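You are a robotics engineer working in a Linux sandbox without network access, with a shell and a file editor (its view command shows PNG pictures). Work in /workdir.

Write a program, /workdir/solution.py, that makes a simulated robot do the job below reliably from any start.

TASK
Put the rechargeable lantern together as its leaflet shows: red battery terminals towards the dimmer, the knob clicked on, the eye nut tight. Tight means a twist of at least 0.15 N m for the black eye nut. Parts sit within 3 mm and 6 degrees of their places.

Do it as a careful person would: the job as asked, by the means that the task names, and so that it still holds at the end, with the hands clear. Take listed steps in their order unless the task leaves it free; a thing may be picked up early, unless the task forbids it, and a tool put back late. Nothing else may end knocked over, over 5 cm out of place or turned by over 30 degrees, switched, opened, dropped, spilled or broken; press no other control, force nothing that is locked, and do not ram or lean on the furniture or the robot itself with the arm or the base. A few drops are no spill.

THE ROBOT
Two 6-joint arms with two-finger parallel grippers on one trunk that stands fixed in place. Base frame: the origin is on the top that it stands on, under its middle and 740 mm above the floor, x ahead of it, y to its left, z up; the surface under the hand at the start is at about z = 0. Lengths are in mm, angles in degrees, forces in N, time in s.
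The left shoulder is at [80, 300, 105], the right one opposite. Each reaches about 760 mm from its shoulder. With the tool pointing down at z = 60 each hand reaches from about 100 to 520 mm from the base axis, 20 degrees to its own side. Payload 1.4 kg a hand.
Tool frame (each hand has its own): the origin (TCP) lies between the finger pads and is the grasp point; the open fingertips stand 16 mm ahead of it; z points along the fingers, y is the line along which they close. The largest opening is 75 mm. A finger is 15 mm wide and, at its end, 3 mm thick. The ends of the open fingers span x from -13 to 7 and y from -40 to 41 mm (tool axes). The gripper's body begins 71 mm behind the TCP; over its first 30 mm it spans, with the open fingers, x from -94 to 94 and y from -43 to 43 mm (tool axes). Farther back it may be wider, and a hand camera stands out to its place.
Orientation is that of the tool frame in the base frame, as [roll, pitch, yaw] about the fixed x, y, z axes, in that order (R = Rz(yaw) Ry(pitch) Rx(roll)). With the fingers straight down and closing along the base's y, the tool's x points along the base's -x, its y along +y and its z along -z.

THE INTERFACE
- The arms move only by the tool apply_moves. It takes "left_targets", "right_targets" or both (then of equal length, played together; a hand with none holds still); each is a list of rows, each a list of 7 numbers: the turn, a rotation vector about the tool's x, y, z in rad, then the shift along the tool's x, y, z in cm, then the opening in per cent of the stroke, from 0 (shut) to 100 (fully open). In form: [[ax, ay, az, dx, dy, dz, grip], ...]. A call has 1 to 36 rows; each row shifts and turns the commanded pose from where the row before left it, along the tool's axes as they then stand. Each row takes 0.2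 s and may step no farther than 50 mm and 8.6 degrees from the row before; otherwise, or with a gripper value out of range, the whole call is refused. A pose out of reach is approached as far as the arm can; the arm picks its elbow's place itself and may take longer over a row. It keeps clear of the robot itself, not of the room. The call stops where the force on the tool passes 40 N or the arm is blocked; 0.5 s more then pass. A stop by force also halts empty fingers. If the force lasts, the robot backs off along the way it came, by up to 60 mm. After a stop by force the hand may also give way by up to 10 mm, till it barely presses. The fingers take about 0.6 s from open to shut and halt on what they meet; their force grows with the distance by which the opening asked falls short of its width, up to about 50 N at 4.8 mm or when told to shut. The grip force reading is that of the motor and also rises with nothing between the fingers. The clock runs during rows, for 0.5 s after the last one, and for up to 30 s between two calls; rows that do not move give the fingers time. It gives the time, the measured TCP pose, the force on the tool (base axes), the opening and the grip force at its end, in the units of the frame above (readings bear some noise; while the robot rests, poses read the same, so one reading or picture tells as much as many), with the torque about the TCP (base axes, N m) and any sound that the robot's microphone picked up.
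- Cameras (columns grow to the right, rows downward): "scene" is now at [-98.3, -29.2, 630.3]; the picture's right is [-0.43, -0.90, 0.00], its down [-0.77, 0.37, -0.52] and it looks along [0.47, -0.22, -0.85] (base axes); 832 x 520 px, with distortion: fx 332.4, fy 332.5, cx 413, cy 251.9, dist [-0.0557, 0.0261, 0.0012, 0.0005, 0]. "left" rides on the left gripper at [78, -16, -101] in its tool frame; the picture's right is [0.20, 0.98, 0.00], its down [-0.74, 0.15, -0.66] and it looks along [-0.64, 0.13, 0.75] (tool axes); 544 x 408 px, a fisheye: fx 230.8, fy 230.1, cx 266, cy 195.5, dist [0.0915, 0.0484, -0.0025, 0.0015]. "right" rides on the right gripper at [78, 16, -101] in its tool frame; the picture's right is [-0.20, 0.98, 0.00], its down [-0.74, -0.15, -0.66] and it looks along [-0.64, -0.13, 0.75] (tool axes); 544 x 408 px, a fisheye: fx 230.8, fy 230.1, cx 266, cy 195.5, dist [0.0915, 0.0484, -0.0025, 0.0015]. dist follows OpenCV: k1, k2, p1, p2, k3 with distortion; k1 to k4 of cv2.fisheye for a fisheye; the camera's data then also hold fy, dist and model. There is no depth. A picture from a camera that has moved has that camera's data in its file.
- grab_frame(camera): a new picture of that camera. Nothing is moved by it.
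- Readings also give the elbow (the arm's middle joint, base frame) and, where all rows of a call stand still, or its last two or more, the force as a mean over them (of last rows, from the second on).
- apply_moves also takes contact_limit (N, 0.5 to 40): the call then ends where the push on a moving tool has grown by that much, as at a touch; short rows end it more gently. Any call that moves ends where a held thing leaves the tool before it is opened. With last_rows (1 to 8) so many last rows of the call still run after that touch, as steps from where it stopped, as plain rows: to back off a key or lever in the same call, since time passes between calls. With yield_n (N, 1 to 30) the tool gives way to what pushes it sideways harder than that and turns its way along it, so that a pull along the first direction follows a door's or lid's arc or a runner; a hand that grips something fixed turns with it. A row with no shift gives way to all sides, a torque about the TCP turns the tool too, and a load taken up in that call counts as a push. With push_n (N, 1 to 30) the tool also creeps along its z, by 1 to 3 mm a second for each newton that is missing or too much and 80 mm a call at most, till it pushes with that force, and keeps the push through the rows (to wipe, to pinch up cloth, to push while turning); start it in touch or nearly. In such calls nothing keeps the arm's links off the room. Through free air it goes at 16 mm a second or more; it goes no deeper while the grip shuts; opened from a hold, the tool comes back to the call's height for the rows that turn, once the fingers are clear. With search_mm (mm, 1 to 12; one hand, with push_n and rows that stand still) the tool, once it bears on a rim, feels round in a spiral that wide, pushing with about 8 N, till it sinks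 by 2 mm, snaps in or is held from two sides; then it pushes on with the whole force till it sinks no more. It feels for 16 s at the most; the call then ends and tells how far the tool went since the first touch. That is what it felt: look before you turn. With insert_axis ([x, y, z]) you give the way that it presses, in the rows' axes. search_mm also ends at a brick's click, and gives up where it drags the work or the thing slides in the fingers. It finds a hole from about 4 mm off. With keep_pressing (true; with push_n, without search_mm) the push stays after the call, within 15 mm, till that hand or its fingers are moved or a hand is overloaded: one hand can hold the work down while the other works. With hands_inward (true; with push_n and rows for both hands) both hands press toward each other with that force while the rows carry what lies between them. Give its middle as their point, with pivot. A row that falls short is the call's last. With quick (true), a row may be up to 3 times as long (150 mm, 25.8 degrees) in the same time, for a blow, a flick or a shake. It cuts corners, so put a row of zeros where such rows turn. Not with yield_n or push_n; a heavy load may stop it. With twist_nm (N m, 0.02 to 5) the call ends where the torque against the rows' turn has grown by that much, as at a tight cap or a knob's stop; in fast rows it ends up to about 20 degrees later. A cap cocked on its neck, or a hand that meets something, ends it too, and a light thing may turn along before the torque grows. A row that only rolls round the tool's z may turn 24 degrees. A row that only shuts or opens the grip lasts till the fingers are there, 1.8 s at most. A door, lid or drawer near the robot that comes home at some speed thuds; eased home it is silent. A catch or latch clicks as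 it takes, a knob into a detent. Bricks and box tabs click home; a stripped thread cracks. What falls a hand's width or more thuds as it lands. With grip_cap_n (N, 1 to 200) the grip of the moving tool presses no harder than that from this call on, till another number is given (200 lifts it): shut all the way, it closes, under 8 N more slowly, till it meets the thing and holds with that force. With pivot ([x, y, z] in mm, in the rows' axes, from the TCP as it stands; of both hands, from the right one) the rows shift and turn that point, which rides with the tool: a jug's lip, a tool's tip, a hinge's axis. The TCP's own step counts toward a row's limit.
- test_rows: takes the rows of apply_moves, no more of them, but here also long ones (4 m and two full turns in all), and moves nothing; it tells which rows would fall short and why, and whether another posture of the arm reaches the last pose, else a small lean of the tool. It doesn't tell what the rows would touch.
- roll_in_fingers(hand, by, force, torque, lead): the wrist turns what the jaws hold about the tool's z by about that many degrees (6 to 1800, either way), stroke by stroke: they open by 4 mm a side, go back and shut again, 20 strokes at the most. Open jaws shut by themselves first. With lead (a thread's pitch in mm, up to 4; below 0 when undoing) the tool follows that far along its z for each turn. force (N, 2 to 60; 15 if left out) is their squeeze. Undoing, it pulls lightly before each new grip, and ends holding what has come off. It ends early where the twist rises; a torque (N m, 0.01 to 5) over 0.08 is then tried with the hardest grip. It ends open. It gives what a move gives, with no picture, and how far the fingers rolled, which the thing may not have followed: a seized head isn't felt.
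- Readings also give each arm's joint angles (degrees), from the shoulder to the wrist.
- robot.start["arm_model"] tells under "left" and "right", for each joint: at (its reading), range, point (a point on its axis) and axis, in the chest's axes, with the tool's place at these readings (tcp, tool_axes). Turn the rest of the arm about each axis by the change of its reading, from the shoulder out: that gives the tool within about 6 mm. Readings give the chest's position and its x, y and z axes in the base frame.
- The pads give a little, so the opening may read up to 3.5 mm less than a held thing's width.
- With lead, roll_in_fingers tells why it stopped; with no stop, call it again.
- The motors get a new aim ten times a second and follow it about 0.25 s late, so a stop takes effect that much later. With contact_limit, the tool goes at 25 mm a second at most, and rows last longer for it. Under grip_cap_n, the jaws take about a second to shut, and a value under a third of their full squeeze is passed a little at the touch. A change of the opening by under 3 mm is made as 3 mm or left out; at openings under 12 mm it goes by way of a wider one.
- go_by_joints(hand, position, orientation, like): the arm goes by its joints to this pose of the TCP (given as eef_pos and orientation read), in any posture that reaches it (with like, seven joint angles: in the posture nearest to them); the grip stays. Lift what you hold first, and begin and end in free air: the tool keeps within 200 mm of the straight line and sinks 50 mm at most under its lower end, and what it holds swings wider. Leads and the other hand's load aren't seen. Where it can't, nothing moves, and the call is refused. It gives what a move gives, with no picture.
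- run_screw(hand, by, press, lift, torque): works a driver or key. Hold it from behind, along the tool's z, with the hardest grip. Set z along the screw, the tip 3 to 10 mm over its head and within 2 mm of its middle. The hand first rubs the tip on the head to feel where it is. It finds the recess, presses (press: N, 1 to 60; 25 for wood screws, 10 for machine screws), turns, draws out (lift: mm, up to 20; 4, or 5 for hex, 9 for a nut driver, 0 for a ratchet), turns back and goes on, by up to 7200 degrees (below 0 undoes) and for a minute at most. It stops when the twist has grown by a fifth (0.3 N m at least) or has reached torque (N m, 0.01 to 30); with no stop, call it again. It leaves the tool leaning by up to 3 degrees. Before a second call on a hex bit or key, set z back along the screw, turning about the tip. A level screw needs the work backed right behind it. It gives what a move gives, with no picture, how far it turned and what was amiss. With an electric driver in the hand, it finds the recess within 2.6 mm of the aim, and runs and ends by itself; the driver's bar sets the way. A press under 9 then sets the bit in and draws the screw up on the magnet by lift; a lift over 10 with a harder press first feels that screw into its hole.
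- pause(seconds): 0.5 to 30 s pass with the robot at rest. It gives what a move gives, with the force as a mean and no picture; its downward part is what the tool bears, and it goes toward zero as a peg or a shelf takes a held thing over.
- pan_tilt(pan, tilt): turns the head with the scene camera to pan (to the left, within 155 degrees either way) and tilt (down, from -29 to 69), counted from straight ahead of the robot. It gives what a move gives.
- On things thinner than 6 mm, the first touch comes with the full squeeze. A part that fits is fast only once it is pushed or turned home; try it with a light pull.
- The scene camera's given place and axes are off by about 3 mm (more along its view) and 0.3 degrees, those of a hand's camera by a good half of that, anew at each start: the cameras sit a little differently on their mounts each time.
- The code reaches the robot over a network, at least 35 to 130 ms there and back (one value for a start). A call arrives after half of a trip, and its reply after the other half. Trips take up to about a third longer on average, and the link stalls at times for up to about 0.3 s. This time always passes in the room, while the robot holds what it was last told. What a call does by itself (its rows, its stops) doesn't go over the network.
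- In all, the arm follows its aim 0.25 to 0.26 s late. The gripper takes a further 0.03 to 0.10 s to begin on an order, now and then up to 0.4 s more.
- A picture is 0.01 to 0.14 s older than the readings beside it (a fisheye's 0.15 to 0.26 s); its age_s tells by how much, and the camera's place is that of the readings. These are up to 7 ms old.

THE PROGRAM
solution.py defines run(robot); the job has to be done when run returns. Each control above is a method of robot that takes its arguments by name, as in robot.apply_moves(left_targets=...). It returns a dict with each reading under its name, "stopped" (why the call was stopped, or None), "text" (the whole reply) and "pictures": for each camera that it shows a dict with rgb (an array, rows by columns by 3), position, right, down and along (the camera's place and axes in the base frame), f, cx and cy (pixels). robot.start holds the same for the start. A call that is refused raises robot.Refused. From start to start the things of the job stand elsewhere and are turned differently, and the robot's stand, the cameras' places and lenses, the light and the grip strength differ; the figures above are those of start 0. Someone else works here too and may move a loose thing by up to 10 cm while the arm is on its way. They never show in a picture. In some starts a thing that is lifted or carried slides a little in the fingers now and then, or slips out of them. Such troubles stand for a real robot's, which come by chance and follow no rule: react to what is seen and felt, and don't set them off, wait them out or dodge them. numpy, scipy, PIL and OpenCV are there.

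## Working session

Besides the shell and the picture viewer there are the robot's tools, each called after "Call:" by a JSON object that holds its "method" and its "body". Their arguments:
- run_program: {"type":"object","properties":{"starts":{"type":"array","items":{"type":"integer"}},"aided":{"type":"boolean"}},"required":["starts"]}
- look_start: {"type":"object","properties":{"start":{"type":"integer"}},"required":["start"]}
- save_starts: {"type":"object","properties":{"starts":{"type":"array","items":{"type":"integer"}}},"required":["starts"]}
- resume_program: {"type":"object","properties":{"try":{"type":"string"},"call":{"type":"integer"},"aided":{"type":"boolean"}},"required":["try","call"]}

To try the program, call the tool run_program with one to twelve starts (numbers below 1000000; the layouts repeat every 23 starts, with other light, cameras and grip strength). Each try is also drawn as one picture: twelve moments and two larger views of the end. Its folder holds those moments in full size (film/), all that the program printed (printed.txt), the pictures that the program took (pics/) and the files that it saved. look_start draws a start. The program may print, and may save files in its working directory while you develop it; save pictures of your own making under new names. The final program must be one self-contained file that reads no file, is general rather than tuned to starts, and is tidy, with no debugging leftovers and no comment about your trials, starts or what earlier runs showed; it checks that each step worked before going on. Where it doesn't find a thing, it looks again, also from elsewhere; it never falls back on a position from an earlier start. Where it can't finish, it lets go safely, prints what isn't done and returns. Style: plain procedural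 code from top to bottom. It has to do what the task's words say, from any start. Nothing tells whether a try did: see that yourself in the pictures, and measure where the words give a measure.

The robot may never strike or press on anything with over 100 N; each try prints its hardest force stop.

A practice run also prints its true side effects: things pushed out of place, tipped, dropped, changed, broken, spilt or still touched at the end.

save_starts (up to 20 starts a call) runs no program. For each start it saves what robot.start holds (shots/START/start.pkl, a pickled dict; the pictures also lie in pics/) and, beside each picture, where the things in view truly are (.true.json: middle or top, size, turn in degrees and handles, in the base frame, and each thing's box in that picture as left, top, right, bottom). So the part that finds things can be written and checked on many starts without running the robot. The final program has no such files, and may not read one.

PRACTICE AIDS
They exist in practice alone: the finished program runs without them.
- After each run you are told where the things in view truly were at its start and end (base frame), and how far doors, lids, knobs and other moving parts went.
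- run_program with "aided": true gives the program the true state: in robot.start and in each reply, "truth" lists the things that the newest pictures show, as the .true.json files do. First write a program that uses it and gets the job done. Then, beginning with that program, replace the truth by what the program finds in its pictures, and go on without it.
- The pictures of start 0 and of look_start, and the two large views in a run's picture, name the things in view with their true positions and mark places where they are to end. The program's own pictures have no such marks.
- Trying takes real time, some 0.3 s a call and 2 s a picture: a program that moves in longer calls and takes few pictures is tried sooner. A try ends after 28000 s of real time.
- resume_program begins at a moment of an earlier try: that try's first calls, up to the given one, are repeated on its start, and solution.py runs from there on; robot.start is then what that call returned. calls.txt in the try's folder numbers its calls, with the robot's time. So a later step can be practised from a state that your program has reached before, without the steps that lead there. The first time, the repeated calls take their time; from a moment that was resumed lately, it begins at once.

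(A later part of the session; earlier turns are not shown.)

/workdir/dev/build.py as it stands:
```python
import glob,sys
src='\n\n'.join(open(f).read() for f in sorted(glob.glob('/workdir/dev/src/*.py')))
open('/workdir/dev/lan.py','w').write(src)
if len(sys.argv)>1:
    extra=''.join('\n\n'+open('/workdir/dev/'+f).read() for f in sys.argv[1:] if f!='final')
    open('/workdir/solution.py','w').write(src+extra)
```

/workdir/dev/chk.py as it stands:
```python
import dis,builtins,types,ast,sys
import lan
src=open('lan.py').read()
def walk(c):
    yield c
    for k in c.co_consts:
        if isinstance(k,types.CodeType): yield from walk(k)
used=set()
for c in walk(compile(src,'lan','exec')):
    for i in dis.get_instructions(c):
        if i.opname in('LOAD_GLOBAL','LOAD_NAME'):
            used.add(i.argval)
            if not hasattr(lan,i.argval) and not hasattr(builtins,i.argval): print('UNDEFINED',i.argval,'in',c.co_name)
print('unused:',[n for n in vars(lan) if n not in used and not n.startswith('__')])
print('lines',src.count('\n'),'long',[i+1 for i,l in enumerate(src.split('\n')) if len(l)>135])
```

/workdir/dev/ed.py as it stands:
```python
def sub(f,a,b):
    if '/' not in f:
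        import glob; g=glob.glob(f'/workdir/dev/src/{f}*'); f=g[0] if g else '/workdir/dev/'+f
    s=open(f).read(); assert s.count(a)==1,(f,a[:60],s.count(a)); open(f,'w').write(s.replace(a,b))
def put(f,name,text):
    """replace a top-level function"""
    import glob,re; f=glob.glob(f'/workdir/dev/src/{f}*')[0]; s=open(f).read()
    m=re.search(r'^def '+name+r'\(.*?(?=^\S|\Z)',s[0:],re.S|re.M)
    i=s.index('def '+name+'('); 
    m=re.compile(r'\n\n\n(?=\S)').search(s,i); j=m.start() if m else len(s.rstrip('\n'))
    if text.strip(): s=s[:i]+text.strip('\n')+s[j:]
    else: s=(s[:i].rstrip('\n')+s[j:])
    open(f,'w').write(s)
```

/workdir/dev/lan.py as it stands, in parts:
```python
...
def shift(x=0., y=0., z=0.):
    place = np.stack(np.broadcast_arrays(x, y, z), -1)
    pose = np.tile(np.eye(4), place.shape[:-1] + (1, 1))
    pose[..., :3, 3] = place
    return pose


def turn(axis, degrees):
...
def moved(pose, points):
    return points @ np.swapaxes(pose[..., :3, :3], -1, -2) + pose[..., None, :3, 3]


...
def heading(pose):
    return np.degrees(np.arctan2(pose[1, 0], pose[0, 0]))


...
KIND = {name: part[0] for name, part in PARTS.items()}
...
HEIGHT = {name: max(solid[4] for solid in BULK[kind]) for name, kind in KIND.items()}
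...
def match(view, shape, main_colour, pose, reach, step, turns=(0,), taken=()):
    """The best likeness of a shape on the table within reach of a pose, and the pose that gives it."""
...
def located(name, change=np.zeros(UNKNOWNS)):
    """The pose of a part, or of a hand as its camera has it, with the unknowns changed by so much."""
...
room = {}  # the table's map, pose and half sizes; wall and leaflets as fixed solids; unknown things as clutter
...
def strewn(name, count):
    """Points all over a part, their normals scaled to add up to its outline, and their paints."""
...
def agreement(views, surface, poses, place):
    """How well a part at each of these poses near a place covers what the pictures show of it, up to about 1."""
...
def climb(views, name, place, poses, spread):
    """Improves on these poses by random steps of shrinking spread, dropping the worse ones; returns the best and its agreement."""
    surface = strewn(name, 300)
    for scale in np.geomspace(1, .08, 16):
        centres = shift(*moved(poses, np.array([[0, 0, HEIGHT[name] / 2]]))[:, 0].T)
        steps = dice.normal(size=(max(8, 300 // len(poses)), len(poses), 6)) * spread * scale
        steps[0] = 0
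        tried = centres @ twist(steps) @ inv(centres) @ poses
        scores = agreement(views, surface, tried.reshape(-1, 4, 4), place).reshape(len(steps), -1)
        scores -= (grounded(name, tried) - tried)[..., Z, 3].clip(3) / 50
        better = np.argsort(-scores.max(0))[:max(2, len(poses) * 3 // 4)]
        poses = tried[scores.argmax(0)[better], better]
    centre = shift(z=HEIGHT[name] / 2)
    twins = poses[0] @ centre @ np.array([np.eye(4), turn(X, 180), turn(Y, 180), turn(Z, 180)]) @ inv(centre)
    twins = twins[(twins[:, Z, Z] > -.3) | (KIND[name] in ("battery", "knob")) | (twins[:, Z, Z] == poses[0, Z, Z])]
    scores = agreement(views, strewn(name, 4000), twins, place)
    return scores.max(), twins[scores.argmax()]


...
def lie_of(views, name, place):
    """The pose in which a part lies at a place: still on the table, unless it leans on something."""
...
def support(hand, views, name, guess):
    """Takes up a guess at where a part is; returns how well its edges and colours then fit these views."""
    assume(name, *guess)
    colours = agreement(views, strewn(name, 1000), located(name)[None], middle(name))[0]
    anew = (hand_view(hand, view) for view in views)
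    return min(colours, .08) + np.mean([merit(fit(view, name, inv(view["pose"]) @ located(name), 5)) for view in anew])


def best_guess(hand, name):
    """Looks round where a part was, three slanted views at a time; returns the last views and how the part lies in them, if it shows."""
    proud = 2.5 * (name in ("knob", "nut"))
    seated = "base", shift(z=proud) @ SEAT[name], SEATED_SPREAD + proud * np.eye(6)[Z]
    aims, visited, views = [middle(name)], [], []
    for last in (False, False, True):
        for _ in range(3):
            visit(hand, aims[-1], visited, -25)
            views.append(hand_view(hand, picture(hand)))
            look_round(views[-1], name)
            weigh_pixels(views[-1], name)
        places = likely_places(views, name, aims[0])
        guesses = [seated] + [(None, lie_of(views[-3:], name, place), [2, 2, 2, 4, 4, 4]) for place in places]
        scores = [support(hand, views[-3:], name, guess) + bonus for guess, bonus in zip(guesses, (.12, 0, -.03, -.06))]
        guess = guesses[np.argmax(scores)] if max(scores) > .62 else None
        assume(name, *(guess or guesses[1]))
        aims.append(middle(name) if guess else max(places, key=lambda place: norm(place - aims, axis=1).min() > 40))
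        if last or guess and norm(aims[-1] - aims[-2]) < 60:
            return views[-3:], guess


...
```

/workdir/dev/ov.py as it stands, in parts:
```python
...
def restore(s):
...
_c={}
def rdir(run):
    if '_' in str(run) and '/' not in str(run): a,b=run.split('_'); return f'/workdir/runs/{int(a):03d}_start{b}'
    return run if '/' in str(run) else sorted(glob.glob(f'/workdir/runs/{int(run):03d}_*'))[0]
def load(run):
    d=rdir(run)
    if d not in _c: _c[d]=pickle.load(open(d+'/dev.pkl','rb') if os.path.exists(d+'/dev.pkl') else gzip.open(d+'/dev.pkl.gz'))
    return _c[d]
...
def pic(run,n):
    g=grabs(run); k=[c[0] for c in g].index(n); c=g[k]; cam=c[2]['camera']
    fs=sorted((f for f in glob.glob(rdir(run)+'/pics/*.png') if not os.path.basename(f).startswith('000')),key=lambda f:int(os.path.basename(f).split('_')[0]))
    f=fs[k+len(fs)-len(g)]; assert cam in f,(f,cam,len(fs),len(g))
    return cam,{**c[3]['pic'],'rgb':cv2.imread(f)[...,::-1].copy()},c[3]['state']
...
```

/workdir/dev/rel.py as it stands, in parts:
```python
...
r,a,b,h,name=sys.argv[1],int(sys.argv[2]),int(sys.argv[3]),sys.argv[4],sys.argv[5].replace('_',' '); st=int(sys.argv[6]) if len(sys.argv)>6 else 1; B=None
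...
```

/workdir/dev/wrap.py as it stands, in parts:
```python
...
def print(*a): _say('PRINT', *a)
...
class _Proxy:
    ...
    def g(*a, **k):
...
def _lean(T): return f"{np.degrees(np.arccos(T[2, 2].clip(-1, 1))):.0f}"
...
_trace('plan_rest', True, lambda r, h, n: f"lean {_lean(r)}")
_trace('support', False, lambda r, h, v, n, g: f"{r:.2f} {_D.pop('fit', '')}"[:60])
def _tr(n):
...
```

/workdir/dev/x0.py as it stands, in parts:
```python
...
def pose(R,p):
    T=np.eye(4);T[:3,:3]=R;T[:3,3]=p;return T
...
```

```bash
cd /workdir/dev && cat > e4.py <<'EOF'
from ed import *
sub('52','''    centre = shift(z=HEIGHT[name] / 2)
    twins = poses[0] @ centre @ np.array([np.eye(4), turn(X, 180), turn(Y, 180), turn(Z, 180)]) @ inv(centre)
    twins = twins[(twins[:, Z, Z] > -.3) | (KIND[name] in ("battery", "knob")) | (twins[:, Z, Z] == poses[0, Z, Z])]
    scores = agreement(views, strewn(name, 4000), twins, place)
    return scores.max(), twins[scores.argmax()]
''','''    return agreement(views, strewn(name, 4000), poses[:1], place)[0], poses[0]


def twins(name, pose):
    """A pose, and those in which the part fills about the same room."""
    centre = shift(z=HEIGHT[name] / 2)
    poses = pose @ centre @ np.array([np.eye(4), turn(X, 180), turn(Y, 180), turn(Z, 180)]) @ inv(centre)
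    if KIND[name] in ("battery", "knob"):
        return poses[:2 if name == "knob" else 4]
    return poses[1:2] if pose[Z, Z] < -.3 and name in ("column", "globe", "reflector") else poses[:2]
''')
sub('80','''        guesses = [seated] + [(None, lie_of(views[-3:], name, place), [2, 2, 2, 4, 4, 4]) for place in places]
        scores = [support(hand, views[-3:], name, guess) + bonus for guess, bonus in zip(guesses, (.12, 0, -.03, -.06))]
''','''        poses = [pose for place in places for pose in twins(name, lie_of(views[-3:], name, place))]
        guesses = [seated] + [(None, pose, [2, 2, 2, 4, 4, 4]) for pose in poses]
        scores = [support(hand, views[-3:], name, guess) + .12 * (guess is seated) for guess in guesses]
''')
sub('80','return min(colours, .08) + np.mean','return min(colours, .05 + colours / 5) + np.mean')
sub('wrap.py',"""lambda r, h, v, n, g: f"{r:.2f} {_D.pop('fit', '')}"[:60])""","""lambda r, h, v, n, g: (f"{r:.2f} lean {_lean(located(n))} {_D.pop('fit', '')}"[:60], None)[r < .45])""".replace("(f\"{r:.2f} lean","[f\"{r:.2f} lean").replace("None)[r < .45]","None][int(r < .45)]"))
EOF
python3 e4.py && python3 build.py && cat > t8.py <<'EOF'
from ov import *
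import re, ov
# replays the searches of a run offline on their recorded pictures
KN=dict(base='lantern base', battery='battery', dimmer='switch', deck='deck', knob='knob', reflector='reflector', column='column', globe='globe', hood='hood', nut='eye nut')
class Out(Exception): pass
sup=L.support; S=[]
def s2(h,v,n,g):
    r=sup(h,v,n,g); S.append((r,g[0],moved(located(n),np.array([[0,0,HEIGHT[n]/2]]))[0],np.degrees(np.arccos(located(n)[2,2].clip(-1,1))),heading(located(n)))); return r
L.support=s2; L.visit=lambda *a: None; L.calibrate=lambda h: None
for r in sys.argv[1:]:
    d=rdir(r); Ls=open(d+'/log.txt').read().split('\n'); calls=load(d)['calls']
    for i,l in enumerate(Ls):
        m=re.match(r'\[ *(\d+)\]( +)search\((\w+),([\w ]+)\)',l)
        if not m: continue
        e=next((int(m2[1]) for m2 in (re.match(r'\[ *(\d+)\]( +)',x) for x in Ls[i+1:]) if m2 and len(m2[2])<=len(m[2])),None)
        if not e: continue
        h,name=m[3],m[4]; shots=[c[0] for c in calls if c[1]=='grab_frame' and int(m[1])<c[0]<=e and c[3]['state']['arms'][h]['calibrated']][:3]
        if len(shots)<3: continue
        restore(pic(d,shots[0])[2]); todo=list(shots); S.clear(); t0=time.time()
        def nxt(c):
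            if not todo: raise Out
            return pic(d,todo.pop(0))[1]
        L.picture=nxt
        try: best_guess(h,name); res='done'
        except Out: res='more'
        S.sort(key=lambda s:-s[0]-.12*bool(s[1])); b=S[0]
        T=[t for c in calls if shots[0]<=c[0]<=e for t in c[3].get('truth') or [] if KN[KIND[name]] in t['name']]
        t=min(T,key=lambda t:norm(np.array(t['centre'])-b[2]),default=None)
        far=[s[0] for s in S if t and norm(s[2]-t['centre'])>25]
        print(r,m[1],name[:9],res,f'{b[0]:.2f} {b[1]} next {S[1][0]:.2f} false {max(far+[0]):.2f} lean {b[3]:.0f} yaw {b[4]:.0f}',t and ((b[2]-t['centre']).round().astype(int).tolist(),t['tilt'],t['yaw'],t['centre'][2]),f'{time.time()-t0:.0f}s',flush=True)
    ov._c.clear()
EOF
export OMP_NUM_THREADS=1 OPENBLAS_NUM_THREADS=1; (timeout 560 python3 t8.py 24_47 24_108 > /workdir/tmp/a.txt 2>&1 &  timeout 560 python3 t8.py 24_103 24_111 > /workdir/tmp/b.txt 2>&1; wait); cat /workdir/tmp/a.txt /workdir/tmp/b.txt
```

```text
24_47 61 first bat more 0.75 None next 0.75 false 0.00 lean 90 yaw -173 ([-6, -4, 0], 90, -173.0, 11.0) 9s
24_47 95 first bat done 1.02 None next 1.01 false 0.00 lean 90 yaw 7 ([-5, -4, 0], 90, -174.0, 11.0) 9s
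24_47 126 first bat done 0.96 None next 0.96 false 0.00 lean 90 yaw -179 ([-12, -6, 0], 90, 1.0, 11.0) 9s
24_47 156 first bat done 0.98 None next 0.97 false 0.00 lean 180 yaw 178 ([-10, -7, 0], 0, 2.0, 17.0) 8s
24_47 380 dimmer done 0.83 None next 0.82 false 0.00 lean 90 yaw 0 ([-3, -2, 0], 90, 2.0, 8.0) 7s
24_47 398 dimmer done 0.72 None next 0.70 false 0.00 lean 90 yaw 1 ([-2, -3, 0], 90, 2.0, 8.0) 7s
24_47 426 dimmer done 0.89 None next 0.89 false 0.00 lean 90 yaw 179 ([-1, -4, 0], 90, 2.0, 8.0) 7s
24_47 460 dimmer done 0.88 None next 0.88 false 0.00 lean 0 yaw 172 ([0, -2, 0], 0, -11.0, 27.0) 6s
24_47 629 knob done 1.13 None next 1.13 false 0.00 lean 0 yaw -151 ([-2, -1, -1], 0, 112.0, 8.0) 5s
24_47 710 reflector done 1.08 None next 1.07 false 0.18 lean 0 yaw -74 ([-6, -6, 0], 0, 64.0, 7.0) 2s
24_47 809 column done 0.87 base next 0.44 false 0.44 lean 0 yaw -39 ([-3, -5, 0], 0, -158.0, 91.0) 6s
24_47 847 globe done 0.91 None next 0.91 false 0.00 lean 0 yaw -107 ([-4, -7, 0], 0, 135.0, 42.0) 4s
24_47 934 hood more 0.57 None next 0.39 false 0.39 lean 62 yaw 52 ([-6, -3, 7], 51, -110.0, 153.0) 6s
24_47 957 hood done 0.97 None next 0.95 false 0.00 lean 50 yaw 163 ([-2, -8, 2], 51, -110.0, 153.0) 7s
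24_47 992 hood done 1.17 None next 1.17 false 0.00 lean 0 yaw 94 ([-3, -3, 0], 0, -141.0, 14.0) 4s
24_47 1081 nut more 0.00 base next 0.02 false 0.02 lean 0 yaw -38 ([-5, -8, -3], 6, 31.0, 173.0) 6s
24_47 1109 nut more 0.44 base next 0.01 false 0.01 lean 0 yaw -38 ([-5, -8, -3], 6, 31.0, 173.0) 6s
24_47 1138 nut more 0.20 base next 0.06 false 0.06 lean 0 yaw -38 ([-5, -8, -3], 6, 31.0, 173.0) 7s
24_47 1167 nut more 0.57 None next 0.53 false 0.57 lean 90 yaw 57 ([440, -66, -159], 6, 31.0, 173.0) 5s
24_47 1182 nut more 0.57 None next 0.56 false 0.57 lean 107 yaw -167 ([321, -64, -89], 6, 31.0, 173.0) 6s
24_108 141 second ba done 1.04 None next 1.04 false 0.00 lean 180 yaw 57 ([-3, -2, 0], 0, -121.0, 17.0) 9s
24_108 219 dimmer more 0.93 None next 0.93 false 0.00 lean 90 yaw -171 ([-1, -2, 0], 90, -170.0, 8.0) 7s
24_108 237 dimmer done 0.70 None next 0.70 false 0.00 lean 90 yaw 7 ([3, -3, 0], 90, -170.0, 8.0) 7s
24_108 265 dimmer done 0.93 None next 0.93 false 0.00 lean 90 yaw 7 ([2, -4, 0], 90, -170.0, 8.0) 7s
24_108 305 dimmer done 0.93 None next 0.93 false 0.27 lean 0 yaw -57 ([2, -3, 0], 0, -58.0, 27.0) 8s
24_108 578 deck done 1.19 None next 1.19 false 0.00 lean 0 yaw -16 ([8, -8, -1], 0, 85.0, 18.0) 4s
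24_108 690 knob done 1.04 None next 1.03 false 0.00 lean 85 yaw 132 ([1, -9, 0], 90, -52.0, 55.0) 6s
24_108 728 knob done 1.02 None next 1.02 false 0.00 lean 90 yaw 119 ([-3, -10, 0], 88, 32.0, 8.0) 5s
24_108 764 knob done 1.13 None next 1.13 false 0.00 lean 0 yaw -20 ([5, -8, -1], 0, -173.0, 8.0) 5s
24_108 851 reflector done 1.11 None next 1.11 false 0.20 lean 0 yaw 30 ([2, -13, -1], 0, -32.0, 7.0) 3s
24_108 916 reflector more 0.35 None next 0.33 false 0.35 lean 36 yaw 31 ([-6, -26, 4], 0, -32.0, 7.0) 5s
24_108 972 reflector more 1.10 None next 1.10 false 0.16 lean 0 yaw 101 ([3, -11, -1], 0, -32.0, 7.0) 5s
24_108 1132 column done 1.04 None next 1.03 false 0.00 lean 90 yaw -166 ([-3, -13, 0], 90, -74.0, 11.0) 4s
24_108 1163 column done 1.01 None next 0.99 false 0.00 lean 0 yaw -27 ([-10, -10, 0], 180, 120.0, 32.0) 4s
24_108 1248 globe done 0.88 None next 0.88 false 0.06 lean 0 yaw 152 ([-6, -13, 0], 0, 38.0, 42.0) 4s
24_108 1329 hood done 1.24 None next 1.24 false 0.00 lean 0 yaw 23 ([-6, -6, -1], 0, 94.0, 14.0) 4s
24_103 61 first bat done 0.98 None next 0.97 false 0.00 lean 0 yaw -146 ([-14, 1, 0], 0, -142.0, 17.0) 9s
24_103 93 first bat more 1.04 None next 1.00 false 0.00 lean 92 yaw -131 ([-13, 2, 0], 90, -128.0, 24.0) 11s
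24_103 130 first bat done 1.00 None next 0.99 false 0.05 lean 92 yaw -139 ([-13, 1, -1], 90, -137.0, 25.0) 11s
24_103 161 first bat done 1.05 None next 1.05 false 0.06 lean 90 yaw 4 ([-15, 1, 0], 90, -176.0, 25.0) 11s
24_103 174 first bat done 0.94 None next 0.93 false 0.00 lean 90 yaw -178 ([-13, 0, 0], 90, -176.0, 25.0) 11s
24_103 202 first bat done 1.04 None next 1.04 false 0.00 lean 90 yaw -178 ([-12, 0, 0], 90, -176.0, 25.0) 11s
24_103 238 first bat done 1.05 None next 1.04 false 0.00 lean 90 yaw 7 ([-12, -1, 0], 90, -174.0, 25.0) 11s
24_103 278 first bat done 0.98 None next 0.98 false 0.04 lean 0 yaw -73 ([-14, 2, 0], 0, -68.0, 17.0) 10s
24_103 365 second ba done 1.01 None next 1.00 false 0.00 lean 90 yaw 65 ([-14, -4, 0], 90, -114.0, 11.0) 10s
24_103 396 second ba done 1.01 None next 1.01 false 0.00 lean 90 yaw 69 ([-15, -4, 0], 90, -111.0, 11.0) 10s
24_103 431 second ba done 0.94 None next 0.94 false 0.00 lean 0 yaw -145 ([-20, -5, 0], 0, -142.0, 17.0) 9s
24_103 475 second ba done 0.88 None next 0.86 false 0.00 lean 180 yaw 132 ([-10, -3, -9], 0, -54.0, 31.0) 12s
24_103 509 second ba done 1.05 None next 1.04 false 0.00 lean 90 yaw -100 ([-17, -5, 0], 90, 83.0, 11.0) 9s
24_103 541 second ba done 0.95 None next 0.94 false 0.00 lean 0 yaw -4 ([-20, -6, 0], 0, 2.0, 17.0) 9s
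24_103 573 second ba done 0.99 None next 0.99 false 0.00 lean 90 yaw -179 ([-20, -8, 0], 90, -179.0, 11.0) 9s
24_103 604 second ba done 1.09 None next 1.09 false 0.00 lean 180 yaw 62 ([-18, -4, 0], 180, -119.0, 17.0) 9s
24_103 638 second ba done 0.97 None next 0.97 false 0.00 lean 90 yaw 158 ([-19, -5, 0], 90, 160.0, 25.0) 9s
24_103 668 second ba done 0.98 None next 0.98 false 0.00 lean 0 yaw -1 ([-21, -8, 0], 0, 2.0, 17.0) 9s
24_103 699 second ba more 1.02 None next 1.02 false 0.00 lean 180 yaw -142 None 10s
24_103 740 second ba done 0.99 None next 0.98 false 0.00 lean 90 yaw 127 ([-22, -6, 0], 90, 130.0, 25.0) 10s
24_103 770 second ba done 0.98 None next 0.98 false 0.00 lean 180 yaw 125 ([-20, -5, 0], 0, 131.0, 17.0) 10s
24_103 798 second ba done 1.00 None next 0.99 false 0.00 lean 0 yaw 127 ([-22, -7, 0], 0, 130.0, 17.0) 9s
24_103 896 dimmer done 0.95 None next 0.94 false 0.00 lean 0 yaw 5 ([-16, -1, 0], 0, -176.0, 27.0) 8s
24_103 1164 knob more 1.09 None next 1.02 false 0.00 lean 89 yaw -139 ([-15, -4, 1], 90, -143.0, 55.0) 6s
24_103 1205 knob done 1.10 None next 1.10 false 0.00 lean 90 yaw -129 ([-13, -1, 0], 88, -40.0, 8.0) 5s
24_103 1241 knob done 1.13 None next 1.13 false 0.00 lean 0 yaw 27 ([-14, 0, -1], 0, 1.0, 8.0) 5s
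24_103 1357 reflector done 1.03 None next 1.03 false 0.28 lean 0 yaw 3 ([-10, -8, -1], 0, 71.0, 7.0) 3s
24_103 1439 column more 0.73 None next 0.72 false 0.52 lean 90 yaw -47 ([-12, -1, 0], 90, -135.0, 11.0) 6s
24_103 1458 column more 1.03 None next 1.03 false 0.52 lean 90 yaw -46 ([-13, 0, 0], 90, -135.0, 11.0) 5s
24_103 1480 column done 1.11 None next 1.10 false 0.00 lean 90 yaw -46 ([-13, -3, 0], 90, -135.0, 11.0) 4s
24_103 1519 column done 0.99 None next 0.99 false 0.00 lean 0 yaw 28 ([-13, -2, 0], 180, 34.0, 32.0) 4s
24_103 1630 globe done 0.92 None next 0.92 false 0.06 lean 180 yaw 119 ([-9, -5, 0], 0, -127.0, 42.0) 4s
24_103 1716 hood done 1.10 None next 1.10 false 0.09 lean 0 yaw -113 ([-10, -8, -1], 0, 7.0, 14.0) 4s
24_111 201 second ba done 1.05 None next 1.04 false 0.15 lean 174 yaw 144 ([3, 1, -1], 174, -39.0, 31.0) 13s
24_111 232 second ba done 1.00 None next 1.00 false 0.00 lean 90 yaw 115 ([4, 2, 0], 90, -67.0, 11.0) 10s
24_111 268 second ba done 1.00 None next 1.00 false 0.01 lean 0 yaw 118 ([4, 1, 0], 0, 119.0, 17.0) 10s
24_111 677 dimmer done 0.80 None next 0.80 false 0.17 lean 90 yaw -69 ([0, 4, 0], 90, 109.0, 15.0) 8s
24_111 698 dimmer done 0.88 None next 0.87 false 0.35 lean 90 yaw -70 ([0, 4, 0], 90, 109.0, 15.0) 8s
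24_111 728 dimmer done 0.84 None next 0.84 false 0.47 lean 90 yaw -41 ([1, 5, 0], 90, 139.0, 15.0) 8s
24_111 760 dimmer done 0.97 None next 0.97 false 0.00 lean 0 yaw 61 ([2, 4, 0], 0, -120.0, 27.0) 8s
24_111 850 deck done 1.21 None next 1.20 false 0.00 lean 0 yaw -2 ([1, 5, 0], 0, -96.0, 18.0) 6s
24_111 942 knob done 1.10 None next 1.09 false 0.00 lean 0 yaw 165 ([1, 3, -1], 0, -7.0, 8.0) 5s
24_111 1083 column done 1.04 None next 1.03 false 0.00 lean 0 yaw 109 ([0, 5, 0], 0, 17.0, 32.0) 4s
24_111 1172 globe done 0.90 None next 0.90 false 0.00 lean 0 yaw 154 ([2, 4, 0], 0, 173.0, 42.0) 4s
24_111 1206 globe more 1.11 None next 1.10 false 0.00 lean 90 yaw 65 ([1, 2, 0], 90, 155.0, 25.0) 4s
24_111 1242 globe done 0.94 None next 0.94 false 0.00 lean 0 yaw 144 None 4s
24_111 1330 hood done 1.19 None next 1.19 false 0.00 lean 0 yaw -76 ([1, 2, 0], 0, -164.0, 14.0) 5s
24_111 1434 nut more 0.02 None next 0.02 false 0.02 lean 83 yaw 166 ([116, 72, 4], 0, -53.0, 15.0) 6s
```

```bash
cd /workdir/dev && cat > e5.py <<'EOF'
from ed import *
put('52','twins','')
sub('52','''    return agreement(views, strewn(name, 4000), poses[:1], place)[0], poses[0]
''','''    centre = shift(z=HEIGHT[name] / 2)
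    twins = poses[0] @ centre @ np.array([np.eye(4), turn(X, 180), turn(Y, 180), turn(Z, 180)]) @ inv(centre)
    twins = twins[(twins[:, Z, Z] > -.3) | (KIND[name] in ("battery", "knob")) | (twins[:, Z, Z] == poses[0, Z, Z])]
    scores = agreement(views, strewn(name, 4000), twins, place)
    return scores.max(), twins[scores.argmax()]
''')
sub('80','''        poses = [pose for place in places for pose in twins(name, lie_of(views[-3:], name, place))]
        guesses = [seated] + [(None, pose, [2, 2, 2, 4, 4, 4]) for pose in poses]
''','''        guesses = [seated] + [(None, lie_of(views[-3:], name, place), [2, 2, 2, 4, 4, 4]) for place in places]
''')
EOF
python3 e5.py && python3 build.py wrap.py && python3 chk.py; sed -n 88,112p src/52_fallen.py
```

```text
unused: ['run']
lines 2399 long [1053, 1059, 1284, 1529, 1857, 2170]
    for _ in range(3):
        found.append(places[strength.argmax()])
        strength[norm(places - found[-1], axis=1) < max(30, RADIUS[name])] = -1
    return found


def climb(views, name, place, poses, spread):
    """Improves on these poses by random steps of shrinking spread, dropping the worse ones; returns the best and its agreement."""
    surface = strewn(name, 300)
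    for scale in np.geomspace(1, .08, 16):
        centres = shift(*moved(poses, np.array([[0, 0, HEIGHT[name] / 2]]))[:, 0].T)
        steps = dice.normal(size=(max(8, 300 // len(poses)), len(poses), 6)) * spread * scale
        steps[0] = 0
        tried = centres @ twist(steps) @ inv(centres) @ poses
        scores = agreement(views, surface, tried.reshape(-1, 4, 4), place).reshape(len(steps), -1)
        scores -= (grounded(name, tried) - tried)[..., Z, 3].clip(3) / 50
        better = np.argsort(-scores.max(0))[:max(2, len(poses) * 3 // 4)]
        poses = tried[scores.argmax(0)[better], better]
    centre = shift(z=HEIGHT[name] / 2)
    twins = poses[0] @ centre @ np.array([np.eye(4), turn(X, 180), turn(Y, 180), turn(Z, 180)]) @ inv(centre)
    twins = twins[(twins[:, Z, Z] > -.3) | (KIND[name] in ("battery", "knob")) | (twins[:, Z, Z] == poses[0, Z, Z])]
    scores = agreement(views, strewn(name, 4000), twins, place)
    return scores.max(), twins[scores.argmax()]
```

Call:
{"method": "run_program", "body": {"starts": [115,117,118,119,120,121,122,109,110,113,114,130], "aided": true}}

```text
start 115: the program ran to its end; ended at 1214 s after 763 calls; force stops 0; side effects: none; picture: runs/025_start115/film.png
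truly, at the start (base frame, mm): lantern base middle [373.0, -157.0, 79.0], turned -28.0 degrees; blue battery middle [239.0, -416.0, 17.0], turned 130.0 degrees; blue battery middle [242.0, -190.0, 17.0], turned 73.0 degrees; dimmer switch middle [138.0, -110.0, 27.0], turned -20.0 degrees; lantern deck middle [219.0, 10.0, 18.0], turned -71.0 degrees; reflector ring middle [162.0, -208.0, 7.0], turned 53.0 degrees; lamp column middle [266.0, -491.0, 32.0], turned -122.0 degrees; clear globe middle [618.0, -413.0, 42.0], turned 112.0 degrees; lantern hood middle [370.0, -398.0, 14.0], turned -164.0 degrees; yellow dimmer knob middle [383.0, 6.0, 8.0], turned 29.0 degrees; black eye nut middle [472.0, -308.0, 15.0], turned -68.0 degrees; lantern leaflet middle [571.0, -26.0, 133.0], turned -59.0 degrees
truly, at the end (base frame, mm): lantern base middle [371.0, -158.0, 79.0], turned -31.0 degrees; lantern deck middle [371.0, -158.0, 42.0], turned -31.0 degrees; reflector ring middle [370.0, -158.0, 54.0], turned 0.0 degrees; lamp column middle [370.0, -158.0, 91.0], turned -4.0 degrees; clear globe middle [370.0, -158.0, 89.0], turned 125.0 degrees; lantern hood middle [370.0, -158.0, 138.0], turned -131.0 degrees; yellow dimmer knob middle [352.0, -191.0, 56.0], turned 0.0 degrees; black eye nut middle [371.0, -158.0, 167.0], turned -165.0 degrees; clamp disc middle [-118.0, 642.0, 5.0], turned -59.0 degrees; burnt transformer middle [-180.0, 732.0, 14.0], turned -39.0 degrees; scrap tray middle [-202.0, 520.0, 12.0], turned -59.0 degrees; new transformer middle [-292.0, 660.0, 14.0], turned 11.0 degrees
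placed 10 cpu 46 real 3378

start 117: the program ran to its end; ended at 1330 s after 847 calls; force stops 0; side effects: none; picture: runs/025_start117/film.png
truly, at the start (base frame, mm): lantern base middle [381.0, -195.0, 79.0], turned -139.0 degrees; blue battery middle [486.0, -279.0, 17.0], turned 77.0 degrees; blue battery middle [490.0, -94.0, 17.0], turned 169.0 degrees; dimmer switch middle [192.0, -137.0, 27.0], turned 43.0 degrees; lantern deck middle [280.0, 182.0, 18.0], turned -22.0 degrees; reflector ring middle [409.0, -317.0, 7.0], turned 26.0 degrees; lamp column middle [395.0, -484.0, 32.0], turned -12.0 degrees; clear globe middle [572.0, -146.0, 42.0], turned 81.0 degrees; lantern hood middle [720.0, -334.0, 14.0], turned 81.0 degrees; yellow dimmer knob middle [127.0, 51.0, 8.0], turned -148.0 degrees; black eye nut middle [314.0, -362.0, 15.0], turned 30.0 degrees; lantern leaflet middle [663.0, -7.0, 133.0], turned -48.0 degrees
truly, at the end (base frame, mm): lantern base middle [382.0, -196.0, 79.0], turned -140.0 degrees; dimmer switch middle [358.0, -167.0, 31.0], turned -140.0 degrees; lantern deck middle [383.0, -196.0, 42.0], turned -140.0 degrees; reflector ring middle [383.0, -196.0, 53.0], turned -84.0 degrees; lamp column middle [383.0, -195.0, 91.0], turned 108.0 degrees; clear globe middle [383.0, -196.0, 89.0], turned 72.0 degrees; lantern hood middle [383.0, -196.0, 138.0], turned 122.0 degrees; yellow dimmer knob middle [358.0, -167.0, 56.0], turned -21.0 degrees; clamp disc middle [-143.0, 558.0, 5.0], turned -48.0 degrees; scrap tray middle [-204.0, 424.0, 12.0], turned -48.0 degrees; burnt transformer middle [-220.0, 636.0, 14.0], turned -28.0 degrees; new transformer middle [-317.0, 545.0, 14.0], turned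 22.0 degrees
placed 10 cpu 46 real 3423

start 118: the program ran to its end; ended at 1376 s after 852 calls; force stops 0; side effects: none; picture: runs/025_start118/film.png
truly, at the start (base frame, mm): lantern base middle [390.0, -203.0, 79.0], turned -109.0 degrees; blue battery middle [306.0, 88.0, 17.0], turned -70.0 degrees; blue battery middle [249.0, -273.0, 17.0], turned -160.0 degrees; dimmer switch middle [181.0, -210.0, 27.0], turned 148.0 degrees; lantern deck middle [270.0, -60.0, 18.0], turned -59.0 degrees; reflector ring middle [578.0, -339.0, 7.0], turned 14.0 degrees; lamp column middle [356.0, -505.0, 32.0], turned 101.0 degrees; clear globe middle [519.0, -444.0, 42.0], turned -146.0 degrees; lantern hood middle [422.0, -382.0, 14.0], turned 58.0 degrees; yellow dimmer knob middle [74.0, -48.0, 8.0], turned 52.0 degrees; black eye nut middle [250.0, -364.0, 15.0], turned 120.0 degrees; lantern leaflet middle [610.0, -109.0, 133.0], turned -60.0 degrees
truly, at the end (base frame, mm): lantern base middle [390.0, -205.0, 79.0], turned -111.0 degrees; lantern deck middle [391.0, -205.0, 42.0], turned -111.0 degrees; reflector ring middle [391.0, -205.0, 54.0], turned 32.0 degrees; lamp column middle [390.0, -204.0, 91.0], turned -130.0 degrees; clear globe middle [391.0, -205.0, 89.0], turned -79.0 degrees; lantern hood middle [391.0, -205.0, 138.0], turned -172.0 degrees; yellow dimmer knob middle [355.0, -192.0, 56.0], turned -119.0 degrees; black eye nut middle [390.0, -205.0, 167.0], turned 28.0 degrees; clamp disc middle [-68.0, 607.0, 5.0], turned -60.0 degrees; burnt transformer middle [-129.0, 699.0, 14.0], turned -40.0 degrees; scrap tray middle [-155.0, 487.0, 12.0], turned -60.0 degrees; new transformer middle [-242.0,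 629.0, 14.0], turned 10.0 degrees; amplifier chassis middle [-332.0, 824.0, 27.0], turned -60.0 degrees
placed 10 cpu 52 real 3584

start 119: the program ran to its end; ended at 1491 s after 946 calls; force stops 0; side effects: none; picture: runs/025_start119/film.png
truly, at the start (base frame, mm): lantern base middle [379.0, 8.0, 79.0], turned 116.0 degrees; blue battery middle [521.0, 68.0, 17.0], turned -1.0 degrees; blue battery middle [204.0, -80.0, 17.0], turned -76.0 degrees; dimmer switch middle [460.0, 152.0, 27.0], turned -145.0 degrees; lantern deck middle [317.0, 233.0, 18.0], turned 10.0 degrees; reflector ring middle [494.0, -194.0, 7.0], turned 7.0 degrees; lamp column middle [514.0, -383.0, 32.0], turned 14.0 degrees; clear globe middle [430.0, -122.0, 42.0], turned 44.0 degrees; lantern hood middle [367.0, -311.0, 14.0], turned 141.0 degrees; yellow dimmer knob middle [265.0, 105.0, 8.0], turned -161.0 degrees; black eye nut middle [639.0, -281.0, 15.0], turned -172.0 degrees; lantern leaflet middle [673.0, -3.0, 133.0], turned -80.0 degrees
truly, at the end (base frame, mm): lantern base middle [373.0, 15.0, 79.0], turned 99.0 degrees; lantern deck middle [374.0, 15.0, 41.0], turned 99.0 degrees; reflector ring middle [374.0, 15.0, 53.0], turned -102.0 degrees; lamp column middle [373.0, 15.0, 91.0], turned 85.0 degrees; clear globe middle [373.0, 15.0, 89.0], turned 5.0 degrees; lantern hood middle [373.0, 15.0, 138.0], turned -109.0 degrees; black eye nut middle [373.0, 15.0, 167.0], turned -10.0 degrees; scrap tray middle [158.0, 791.0, 12.0], turned -80.0 degrees; new transformer middle [126.0, 954.0, 14.0], turned -10.0 degrees
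placed 10 cpu 76 real 3700

start 120: the program ran to its end; ended at 1694 s after 866 calls; force stops 1, the hardest at 46 N; side effects: none; picture: runs/025_start120/film.png
truly, at the start (base frame, mm): lantern base middle [330.0, -45.0, 79.0], turned 57.0 degrees; blue battery middle [-71.0, 125.0, 17.0], turned 152.0 degrees; blue battery middle [289.0, -152.0, 17.0], turned -173.0 degrees; dimmer switch middle [148.0, 156.0, 27.0], turned 150.0 degrees; lantern deck middle [158.0, -15.0, 18.0], turned -21.0 degrees; reflector ring middle [464.0, -67.0, 7.0], turned 5.0 degrees; lamp column middle [391.0, -125.0, 32.0], turned 67.0 degrees; clear globe middle [505.0, -217.0, 42.0], turned 90.0 degrees; lantern hood middle [245.0, -245.0, 14.0], turned 54.0 degrees; yellow dimmer knob middle [0.0, 108.0, 8.0], turned -112.0 degrees; black eye nut middle [370.0, -414.0, 15.0], turned -112.0 degrees; lantern leaflet middle [458.0, 133.0, 133.0], turned -51.0 degrees
truly, at the end (base frame, mm): lantern base middle [331.0, -45.0, 79.0], turned 57.0 degrees; dimmer switch middle [363.0, -65.0, 31.0], turned 58.0 degrees; lantern deck middle [332.0, -45.0, 42.0], turned 58.0 degrees; reflector ring middle [464.0, -67.0, 7.0], turned 5.0 degrees; lamp column middle [391.0, -125.0, 32.0], turned 67.0 degrees; clear globe middle [505.0, -217.0, 42.0], turned 90.0 degrees; lantern hood middle [245.0, -245.0, 14.0], turned 54.0 degrees; yellow dimmer knob middle [0.0, 108.0, 8.0], turned -112.0 degrees; black eye nut middle [370.0, -414.0, 15.0], turned -112.0 degrees; lantern leaflet middle [458.0, 133.0, 133.0], turned -51.0 degrees
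placed 4 cpu 132 real 2128

start 121: the program ran to its end; ended at 1240 s after 758 calls; force stops 0; side effects: none; picture: runs/025_start121/film.png
truly, at the start (base frame, mm): lantern base middle [327.0, -456.0, 79.0], turned 155.0 degrees; blue battery middle [199.0, -185.0, 17.0], turned 73.0 degrees; blue battery middle [133.0, -96.0, 17.0], turned 92.0 degrees; dimmer switch middle [438.0, -414.0, 27.0], turned 4.0 degrees; lantern deck middle [298.0, -24.0, 18.0], turned 86.0 degrees; reflector ring middle [210.0, -619.0, 7.0], turned -16.0 degrees; lamp column middle [285.0, -700.0, 32.0], turned -89.0 degrees; clear globe middle [537.0, -626.0, 42.0], turned 20.0 degrees; lantern hood middle [143.0, -413.0, 14.0], turned 33.0 degrees; yellow dimmer knob middle [355.0, -315.0, 8.0], turned -9.0 degrees; black eye nut middle [449.0, -664.0, 15.0], turned -137.0 degrees
truly, at the end (base frame, mm): lantern base middle [344.0, -395.0, 79.0], turned 151.0 degrees; lantern deck middle [345.0, -395.0, 41.0], turned 151.0 degrees; new transformer middle [-25.0, 642.0, 14.0], turned -8.0 degrees; burnt transformer middle [104.0, 673.0, 14.0], turned -58.0 degrees; clamp disc middle [134.0, 568.0, 5.0], turned -78.0 degrees; scrap tray middle [14.0, 481.0, 12.0], turned -78.0 degrees; amplifier chassis middle [-50.0, 856.0, 27.0], turned -78.0 degrees
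placed 10 cpu 63 real 3405

start 122: the program ran to its end; ended at 2033 s after 1264 calls; force stops 0; side effects: none; picture: runs/025_start122/film.png
truly, at the start (base frame, mm): lantern base middle [428.0, -73.0, 79.0], turned -86.0 degrees; blue battery middle [423.0, 208.0, 17.0], turned -106.0 degrees; blue battery middle [274.0, 182.0, 17.0], turned -8.0 degrees; dimmer switch middle [438.0, 448.0, 27.0], turned -171.0 degrees; lantern deck middle [416.0, 335.0, 18.0], turned 114.0 degrees; reflector ring middle [443.0, 78.0, 7.0], turned -110.0 degrees; lamp column middle [232.0, -153.0, 32.0], turned 105.0 degrees; clear globe middle [311.0, -167.0, 42.0], turned 93.0 degrees; lantern hood middle [134.0, 177.0, 14.0], turned 39.0 degrees; black eye nut middle [141.0, -61.0, 15.0], turned 155.0 degrees; lantern leaflet middle [619.0, 135.0, 133.0], turned -90.0 degrees
truly, at the end (base frame, mm): lantern base middle [381.0, -335.0, 79.0], turned -94.0 degrees; lantern deck middle [382.0, -335.0, 41.0], turned -94.0 degrees; reflector ring middle [383.0, -336.0, 53.0], turned 6.0 degrees; clear globe middle [382.0, -336.0, 89.0], turned 117.0 degrees; lantern hood middle [382.0, -336.0, 138.0], turned -66.0 degrees; yellow dimmer knob middle [344.0, -332.0, 56.0], turned -87.0 degrees; black eye nut middle [381.0, -335.0, 167.0], turned -96.0 degrees; light bulb middle [90.0, -692.0, -73.0], turned 120.0 degrees
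placed 10 cpu 68 real 4935

start 109: the program ran to its end; ended at 870 s after 523 calls; force stops 0; side effects: none; picture: runs/025_start109/film.png
truly, at the start (base frame, mm): lantern base middle [422.0, -151.0, 79.0], turned -51.0 degrees; blue battery middle [293.0, -319.0, 17.0], turned -61.0 degrees; blue battery middle [410.0, -320.0, 17.0], turned 111.0 degrees; dimmer switch middle [295.0, -211.0, 27.0], turned -11.0 degrees; lantern deck middle [286.0, -37.0, 18.0], turned 7.0 degrees; reflector ring middle [192.0, -196.0, 7.0], turned 50.0 degrees; lamp column middle [579.0, -329.0, 32.0], turned -85.0 degrees; clear globe middle [394.0, -421.0, 42.0], turned -71.0 degrees; lantern hood middle [559.0, -246.0, 14.0], turned 48.0 degrees; yellow dimmer knob middle [291.0, -268.0, 8.0], turned 96.0 degrees; black eye nut middle [476.0, -418.0, 15.0], turned 112.0 degrees; lantern leaflet middle [640.0, -37.0, 133.0], turned -57.0 degrees
truly, at the end (base frame, mm): lantern base middle [422.0, -151.0, 79.0], turned -51.0 degrees; blue battery middle [410.0, -320.0, 17.0], turned 111.0 degrees; dimmer switch middle [295.0, -211.0, 27.0], turned -11.0 degrees; lantern deck middle [286.0, -37.0, 18.0], turned 7.0 degrees; reflector ring middle [192.0, -196.0, 7.0], turned 50.0 degrees; lamp column middle [579.0, -329.0, 32.0], turned -85.0 degrees; clear globe middle [394.0, -421.0, 42.0], turned -71.0 degrees; lantern hood middle [559.0, -246.0, 14.0], turned 48.0 degrees; yellow dimmer knob middle [291.0, -268.0, 8.0], turned 96.0 degrees; clamp disc middle [-46.0, 627.0, 5.0], turned -58.0 degrees; burnt transformer middle [-110.0, 717.0, 14.0], turned -38.0 degrees; scrap tray middle [-129.0, 505.0, 12.0], turned -58.0 degrees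; new transformer middle [-221.0, 643.0, 14.0], turned 12.0 degrees; amplifier chassis middle [-317.0, 835.0, 27.0], turned -58.0 degrees
placed 0 cpu 182 real 1258

start 110: the program ran to its end; ended at 1324 s after 863 calls; force stops 0; side effects: none; picture: runs/025_start110/film.png
truly, at the start (base frame, mm): lantern base middle [451.0, -259.0, 79.0], turned 124.0 degrees; blue battery middle [448.0, -88.0, 17.0], turned 124.0 degrees; blue battery middle [526.0, -104.0, 17.0], turned 26.0 degrees; dimmer switch middle [272.0, -16.0, 27.0], turned 150.0 degrees; lantern deck middle [343.0, -113.0, 18.0], turned -151.0 degrees; reflector ring middle [218.0, 43.0, 7.0], turned 44.0 degrees; lamp column middle [327.0, -290.0, 32.0], turned 3.0 degrees; clear globe middle [519.0, -402.0, 42.0], turned -4.0 degrees; lantern hood middle [332.0, -419.0, 14.0], turned -127.0 degrees; yellow dimmer knob middle [126.0, 62.0, 8.0], turned -144.0 degrees; black eye nut middle [588.0, -242.0, 15.0], turned 137.0 degrees; lantern leaflet middle [611.0, 30.0, 133.0], turned -59.0 degrees
truly, at the end (base frame, mm): lantern base middle [450.0, -258.0, 79.0], turned 122.0 degrees; blue battery middle [461.0, -282.0, 21.0], turned 122.0 degrees; blue battery middle [434.0, -237.0, 21.0], turned 122.0 degrees; lantern deck middle [451.0, -258.0, 42.0], turned 122.0 degrees; black eye nut middle [450.0, -258.0, 167.0], turned -22.0 degrees; scrap tray middle [-138.0, 567.0, 12.0], turned -59.0 degrees; clamp disc middle [-52.0, 687.0, 5.0], turned -59.0 degrees; burnt transformer middle [-113.0, 778.0, 14.0], turned -39.0 degrees; new transformer middle [-226.0, 707.0, 14.0], turned 11.0 degrees
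placed 10 cpu 84 real 3536

start 113: the program ran to its end; ended at 7 s after 7 calls; force stops 0; side effects: none; picture: runs/025_start113/film.png
truly, at the start (base frame, mm): lantern base middle [301.0, -168.0, 79.0], turned 26.0 degrees; blue battery middle [475.0, -160.0, 17.0], turned 41.0 degrees; blue battery middle [343.0, 5.0, 17.0], turned -23.0 degrees; dimmer switch middle [147.0, -166.0, 27.0], turned -84.0 degrees; lantern deck middle [160.0, 57.0, 18.0], turned 114.0 degrees; reflector ring middle [223.0, -325.0, 7.0], turned -12.0 degrees; lamp column middle [399.0, -359.0, 32.0], turned -51.0 degrees; clear globe middle [375.0, -436.0, 42.0], turned 116.0 degrees; lantern hood middle [489.0, -304.0, 14.0], turned -44.0 degrees; yellow dimmer knob middle [223.0, 152.0, 8.0], turned 83.0 degrees; black eye nut middle [396.0, -120.0, 15.0], turned 15.0 degrees; lantern leaflet middle [540.0, -3.0, 133.0], turned -56.0 degrees
truly, at the end (base frame, mm): lantern base middle [301.0, -168.0, 79.0], turned 26.0 degrees; blue battery middle [475.0, -160.0, 17.0], turned 41.0 degrees; blue battery middle [343.0, 5.0, 17.0], turned -23.0 degrees; dimmer switch middle [147.0, -166.0, 27.0], turned -84.0 degrees; lantern deck middle [160.0, 57.0, 18.0], turned 114.0 degrees; reflector ring middle [223.0, -325.0, 7.0], turned -12.0 degrees; lamp column middle [399.0, -359.0, 32.0], turned -51.0 degrees; clear globe middle [375.0, -436.0, 42.0], turned 116.0 degrees; lantern hood middle [489.0, -304.0, 14.0], turned -44.0 degrees; yellow dimmer knob middle [223.0, 152.0, 8.0], turned 83.0 degrees; black eye nut middle [396.0, -120.0, 15.0], turned 15.0 degrees; lantern leaflet middle [540.0, -3.0, 133.0], turned -56.0 degrees
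EXC KeyError('fixed')
placed 0 cpu 1 real 10

start 114: the program ran to its end; ended at 1635 s after 1071 calls; force stops 0; side effects: none; picture: runs/025_start114/film.png
truly, at the start (base frame, mm): lantern base middle [381.0, -125.0, 79.0], turned -141.0 degrees; blue battery middle [218.0, -205.0, 17.0], turned 121.0 degrees; blue battery middle [239.0, -71.0, 17.0], turned 4.0 degrees; dimmer switch middle [251.0, 133.0, 27.0], turned -85.0 degrees; lantern deck middle [324.0, 20.0, 18.0], turned 39.0 degrees; reflector ring middle [595.0, -380.0, 7.0], turned 96.0 degrees; lamp column middle [526.0, -450.0, 32.0], turned 26.0 degrees; clear globe middle [518.0, -333.0, 42.0], turned 173.0 degrees; lantern hood middle [224.0, -307.0, 14.0], turned -127.0 degrees; yellow dimmer knob middle [262.0, -176.0, 8.0], turned 127.0 degrees; black eye nut middle [334.0, -297.0, 15.0], turned 9.0 degrees; lantern leaflet middle [573.0, 5.0, 133.0], turned -57.0 degrees
truly, at the end (base frame, mm): lantern base middle [382.0, -123.0, 79.0], turned -146.0 degrees; blue battery middle [362.0, -140.0, 21.0], turned -145.0 degrees; blue battery middle [405.0, -111.0, 21.0], turned -145.0 degrees; dimmer switch middle [360.0, -91.0, 31.0], turned -145.0 degrees; lantern deck middle [382.0, -123.0, 42.0], turned -146.0 degrees; reflector ring middle [382.0, -123.0, 54.0], turned 141.0 degrees; lamp column middle [382.0, -122.0, 91.0], turned 133.0 degrees; clear globe middle [382.0, -123.0, 89.0], turned -105.0 degrees; lantern hood middle [382.0, -123.0, 138.0], turned -94.0 degrees; yellow dimmer knob middle [360.0, -92.0, 57.0], turned -40.0 degrees; black eye nut middle [382.0, -123.0, 167.0], turned -107.0 degrees; clamp disc middle [-128.0, 661.0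, 5.0], turned -57.0 degrees; burnt transformer middle [-192.0, 749.0, 14.0], turned -37.0 degrees; scrap tray middle [-210.0, 537.0, 12.0], turned -57.0 degrees; new transformer middle [-302.0, 675.0, 14.0], turned 13.0 degrees
placed 10 cpu 68 real 3871

start 130: the program ran to its end; ended at 1334 s after 833 calls; force stops 0; side effects: none; picture: runs/025_start130/film.png
truly, at the start (base frame, mm): lantern base middle [277.0, 8.0, 79.0], turned 33.0 degrees; blue battery middle [344.0, -91.0, 17.0], turned 51.0 degrees; blue battery middle [242.0, 123.0, 17.0], turned 147.0 degrees; dimmer switch middle [149.0, -72.0, 27.0], turned -123.0 degrees; lantern deck middle [156.0, -205.0, 18.0], turned -32.0 degrees; reflector ring middle [396.0, -391.0, 7.0], turned -177.0 degrees; lamp column middle [500.0, -232.0, 32.0], turned -66.0 degrees; clear globe middle [426.0, -255.0, 42.0], turned -68.0 degrees; lantern hood middle [447.0, -510.0, 14.0], turned 126.0 degrees; yellow dimmer knob middle [379.0, -60.0, 8.0], turned 141.0 degrees; black eye nut middle [480.0, -301.0, 15.0], turned -75.0 degrees; lantern leaflet middle [514.0, 70.0, 133.0], turned -51.0 degrees
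truly, at the end (base frame, mm): lantern base middle [275.0, 5.0, 79.0], turned 25.0 degrees; lantern deck middle [275.0, 5.0, 41.0], turned 24.0 degrees; reflector ring middle [276.0, 5.0, 53.0], turned 118.0 degrees; lamp column middle [275.0, 5.0, 91.0], turned -22.0 degrees; clear globe middle [276.0, 5.0, 89.0], turned 9.0 degrees; lantern hood middle [276.0, 4.0, 138.0], turned 131.0 degrees; yellow dimmer knob middle [291.0, -30.0, 56.0], turned 143.0 degrees; black eye nut middle [275.0, 5.0, 167.0], turned -168.0 degrees; clamp disc middle [-261.0, 636.0, 5.0], turned -51.0 degrees; burnt transformer middle [-335.0, 717.0, 14.0], turned -31.0 degrees; scrap tray middle [-327.0, 504.0, 12.0], turned -51.0 degrees
placed 10 cpu 61 real 3451
```

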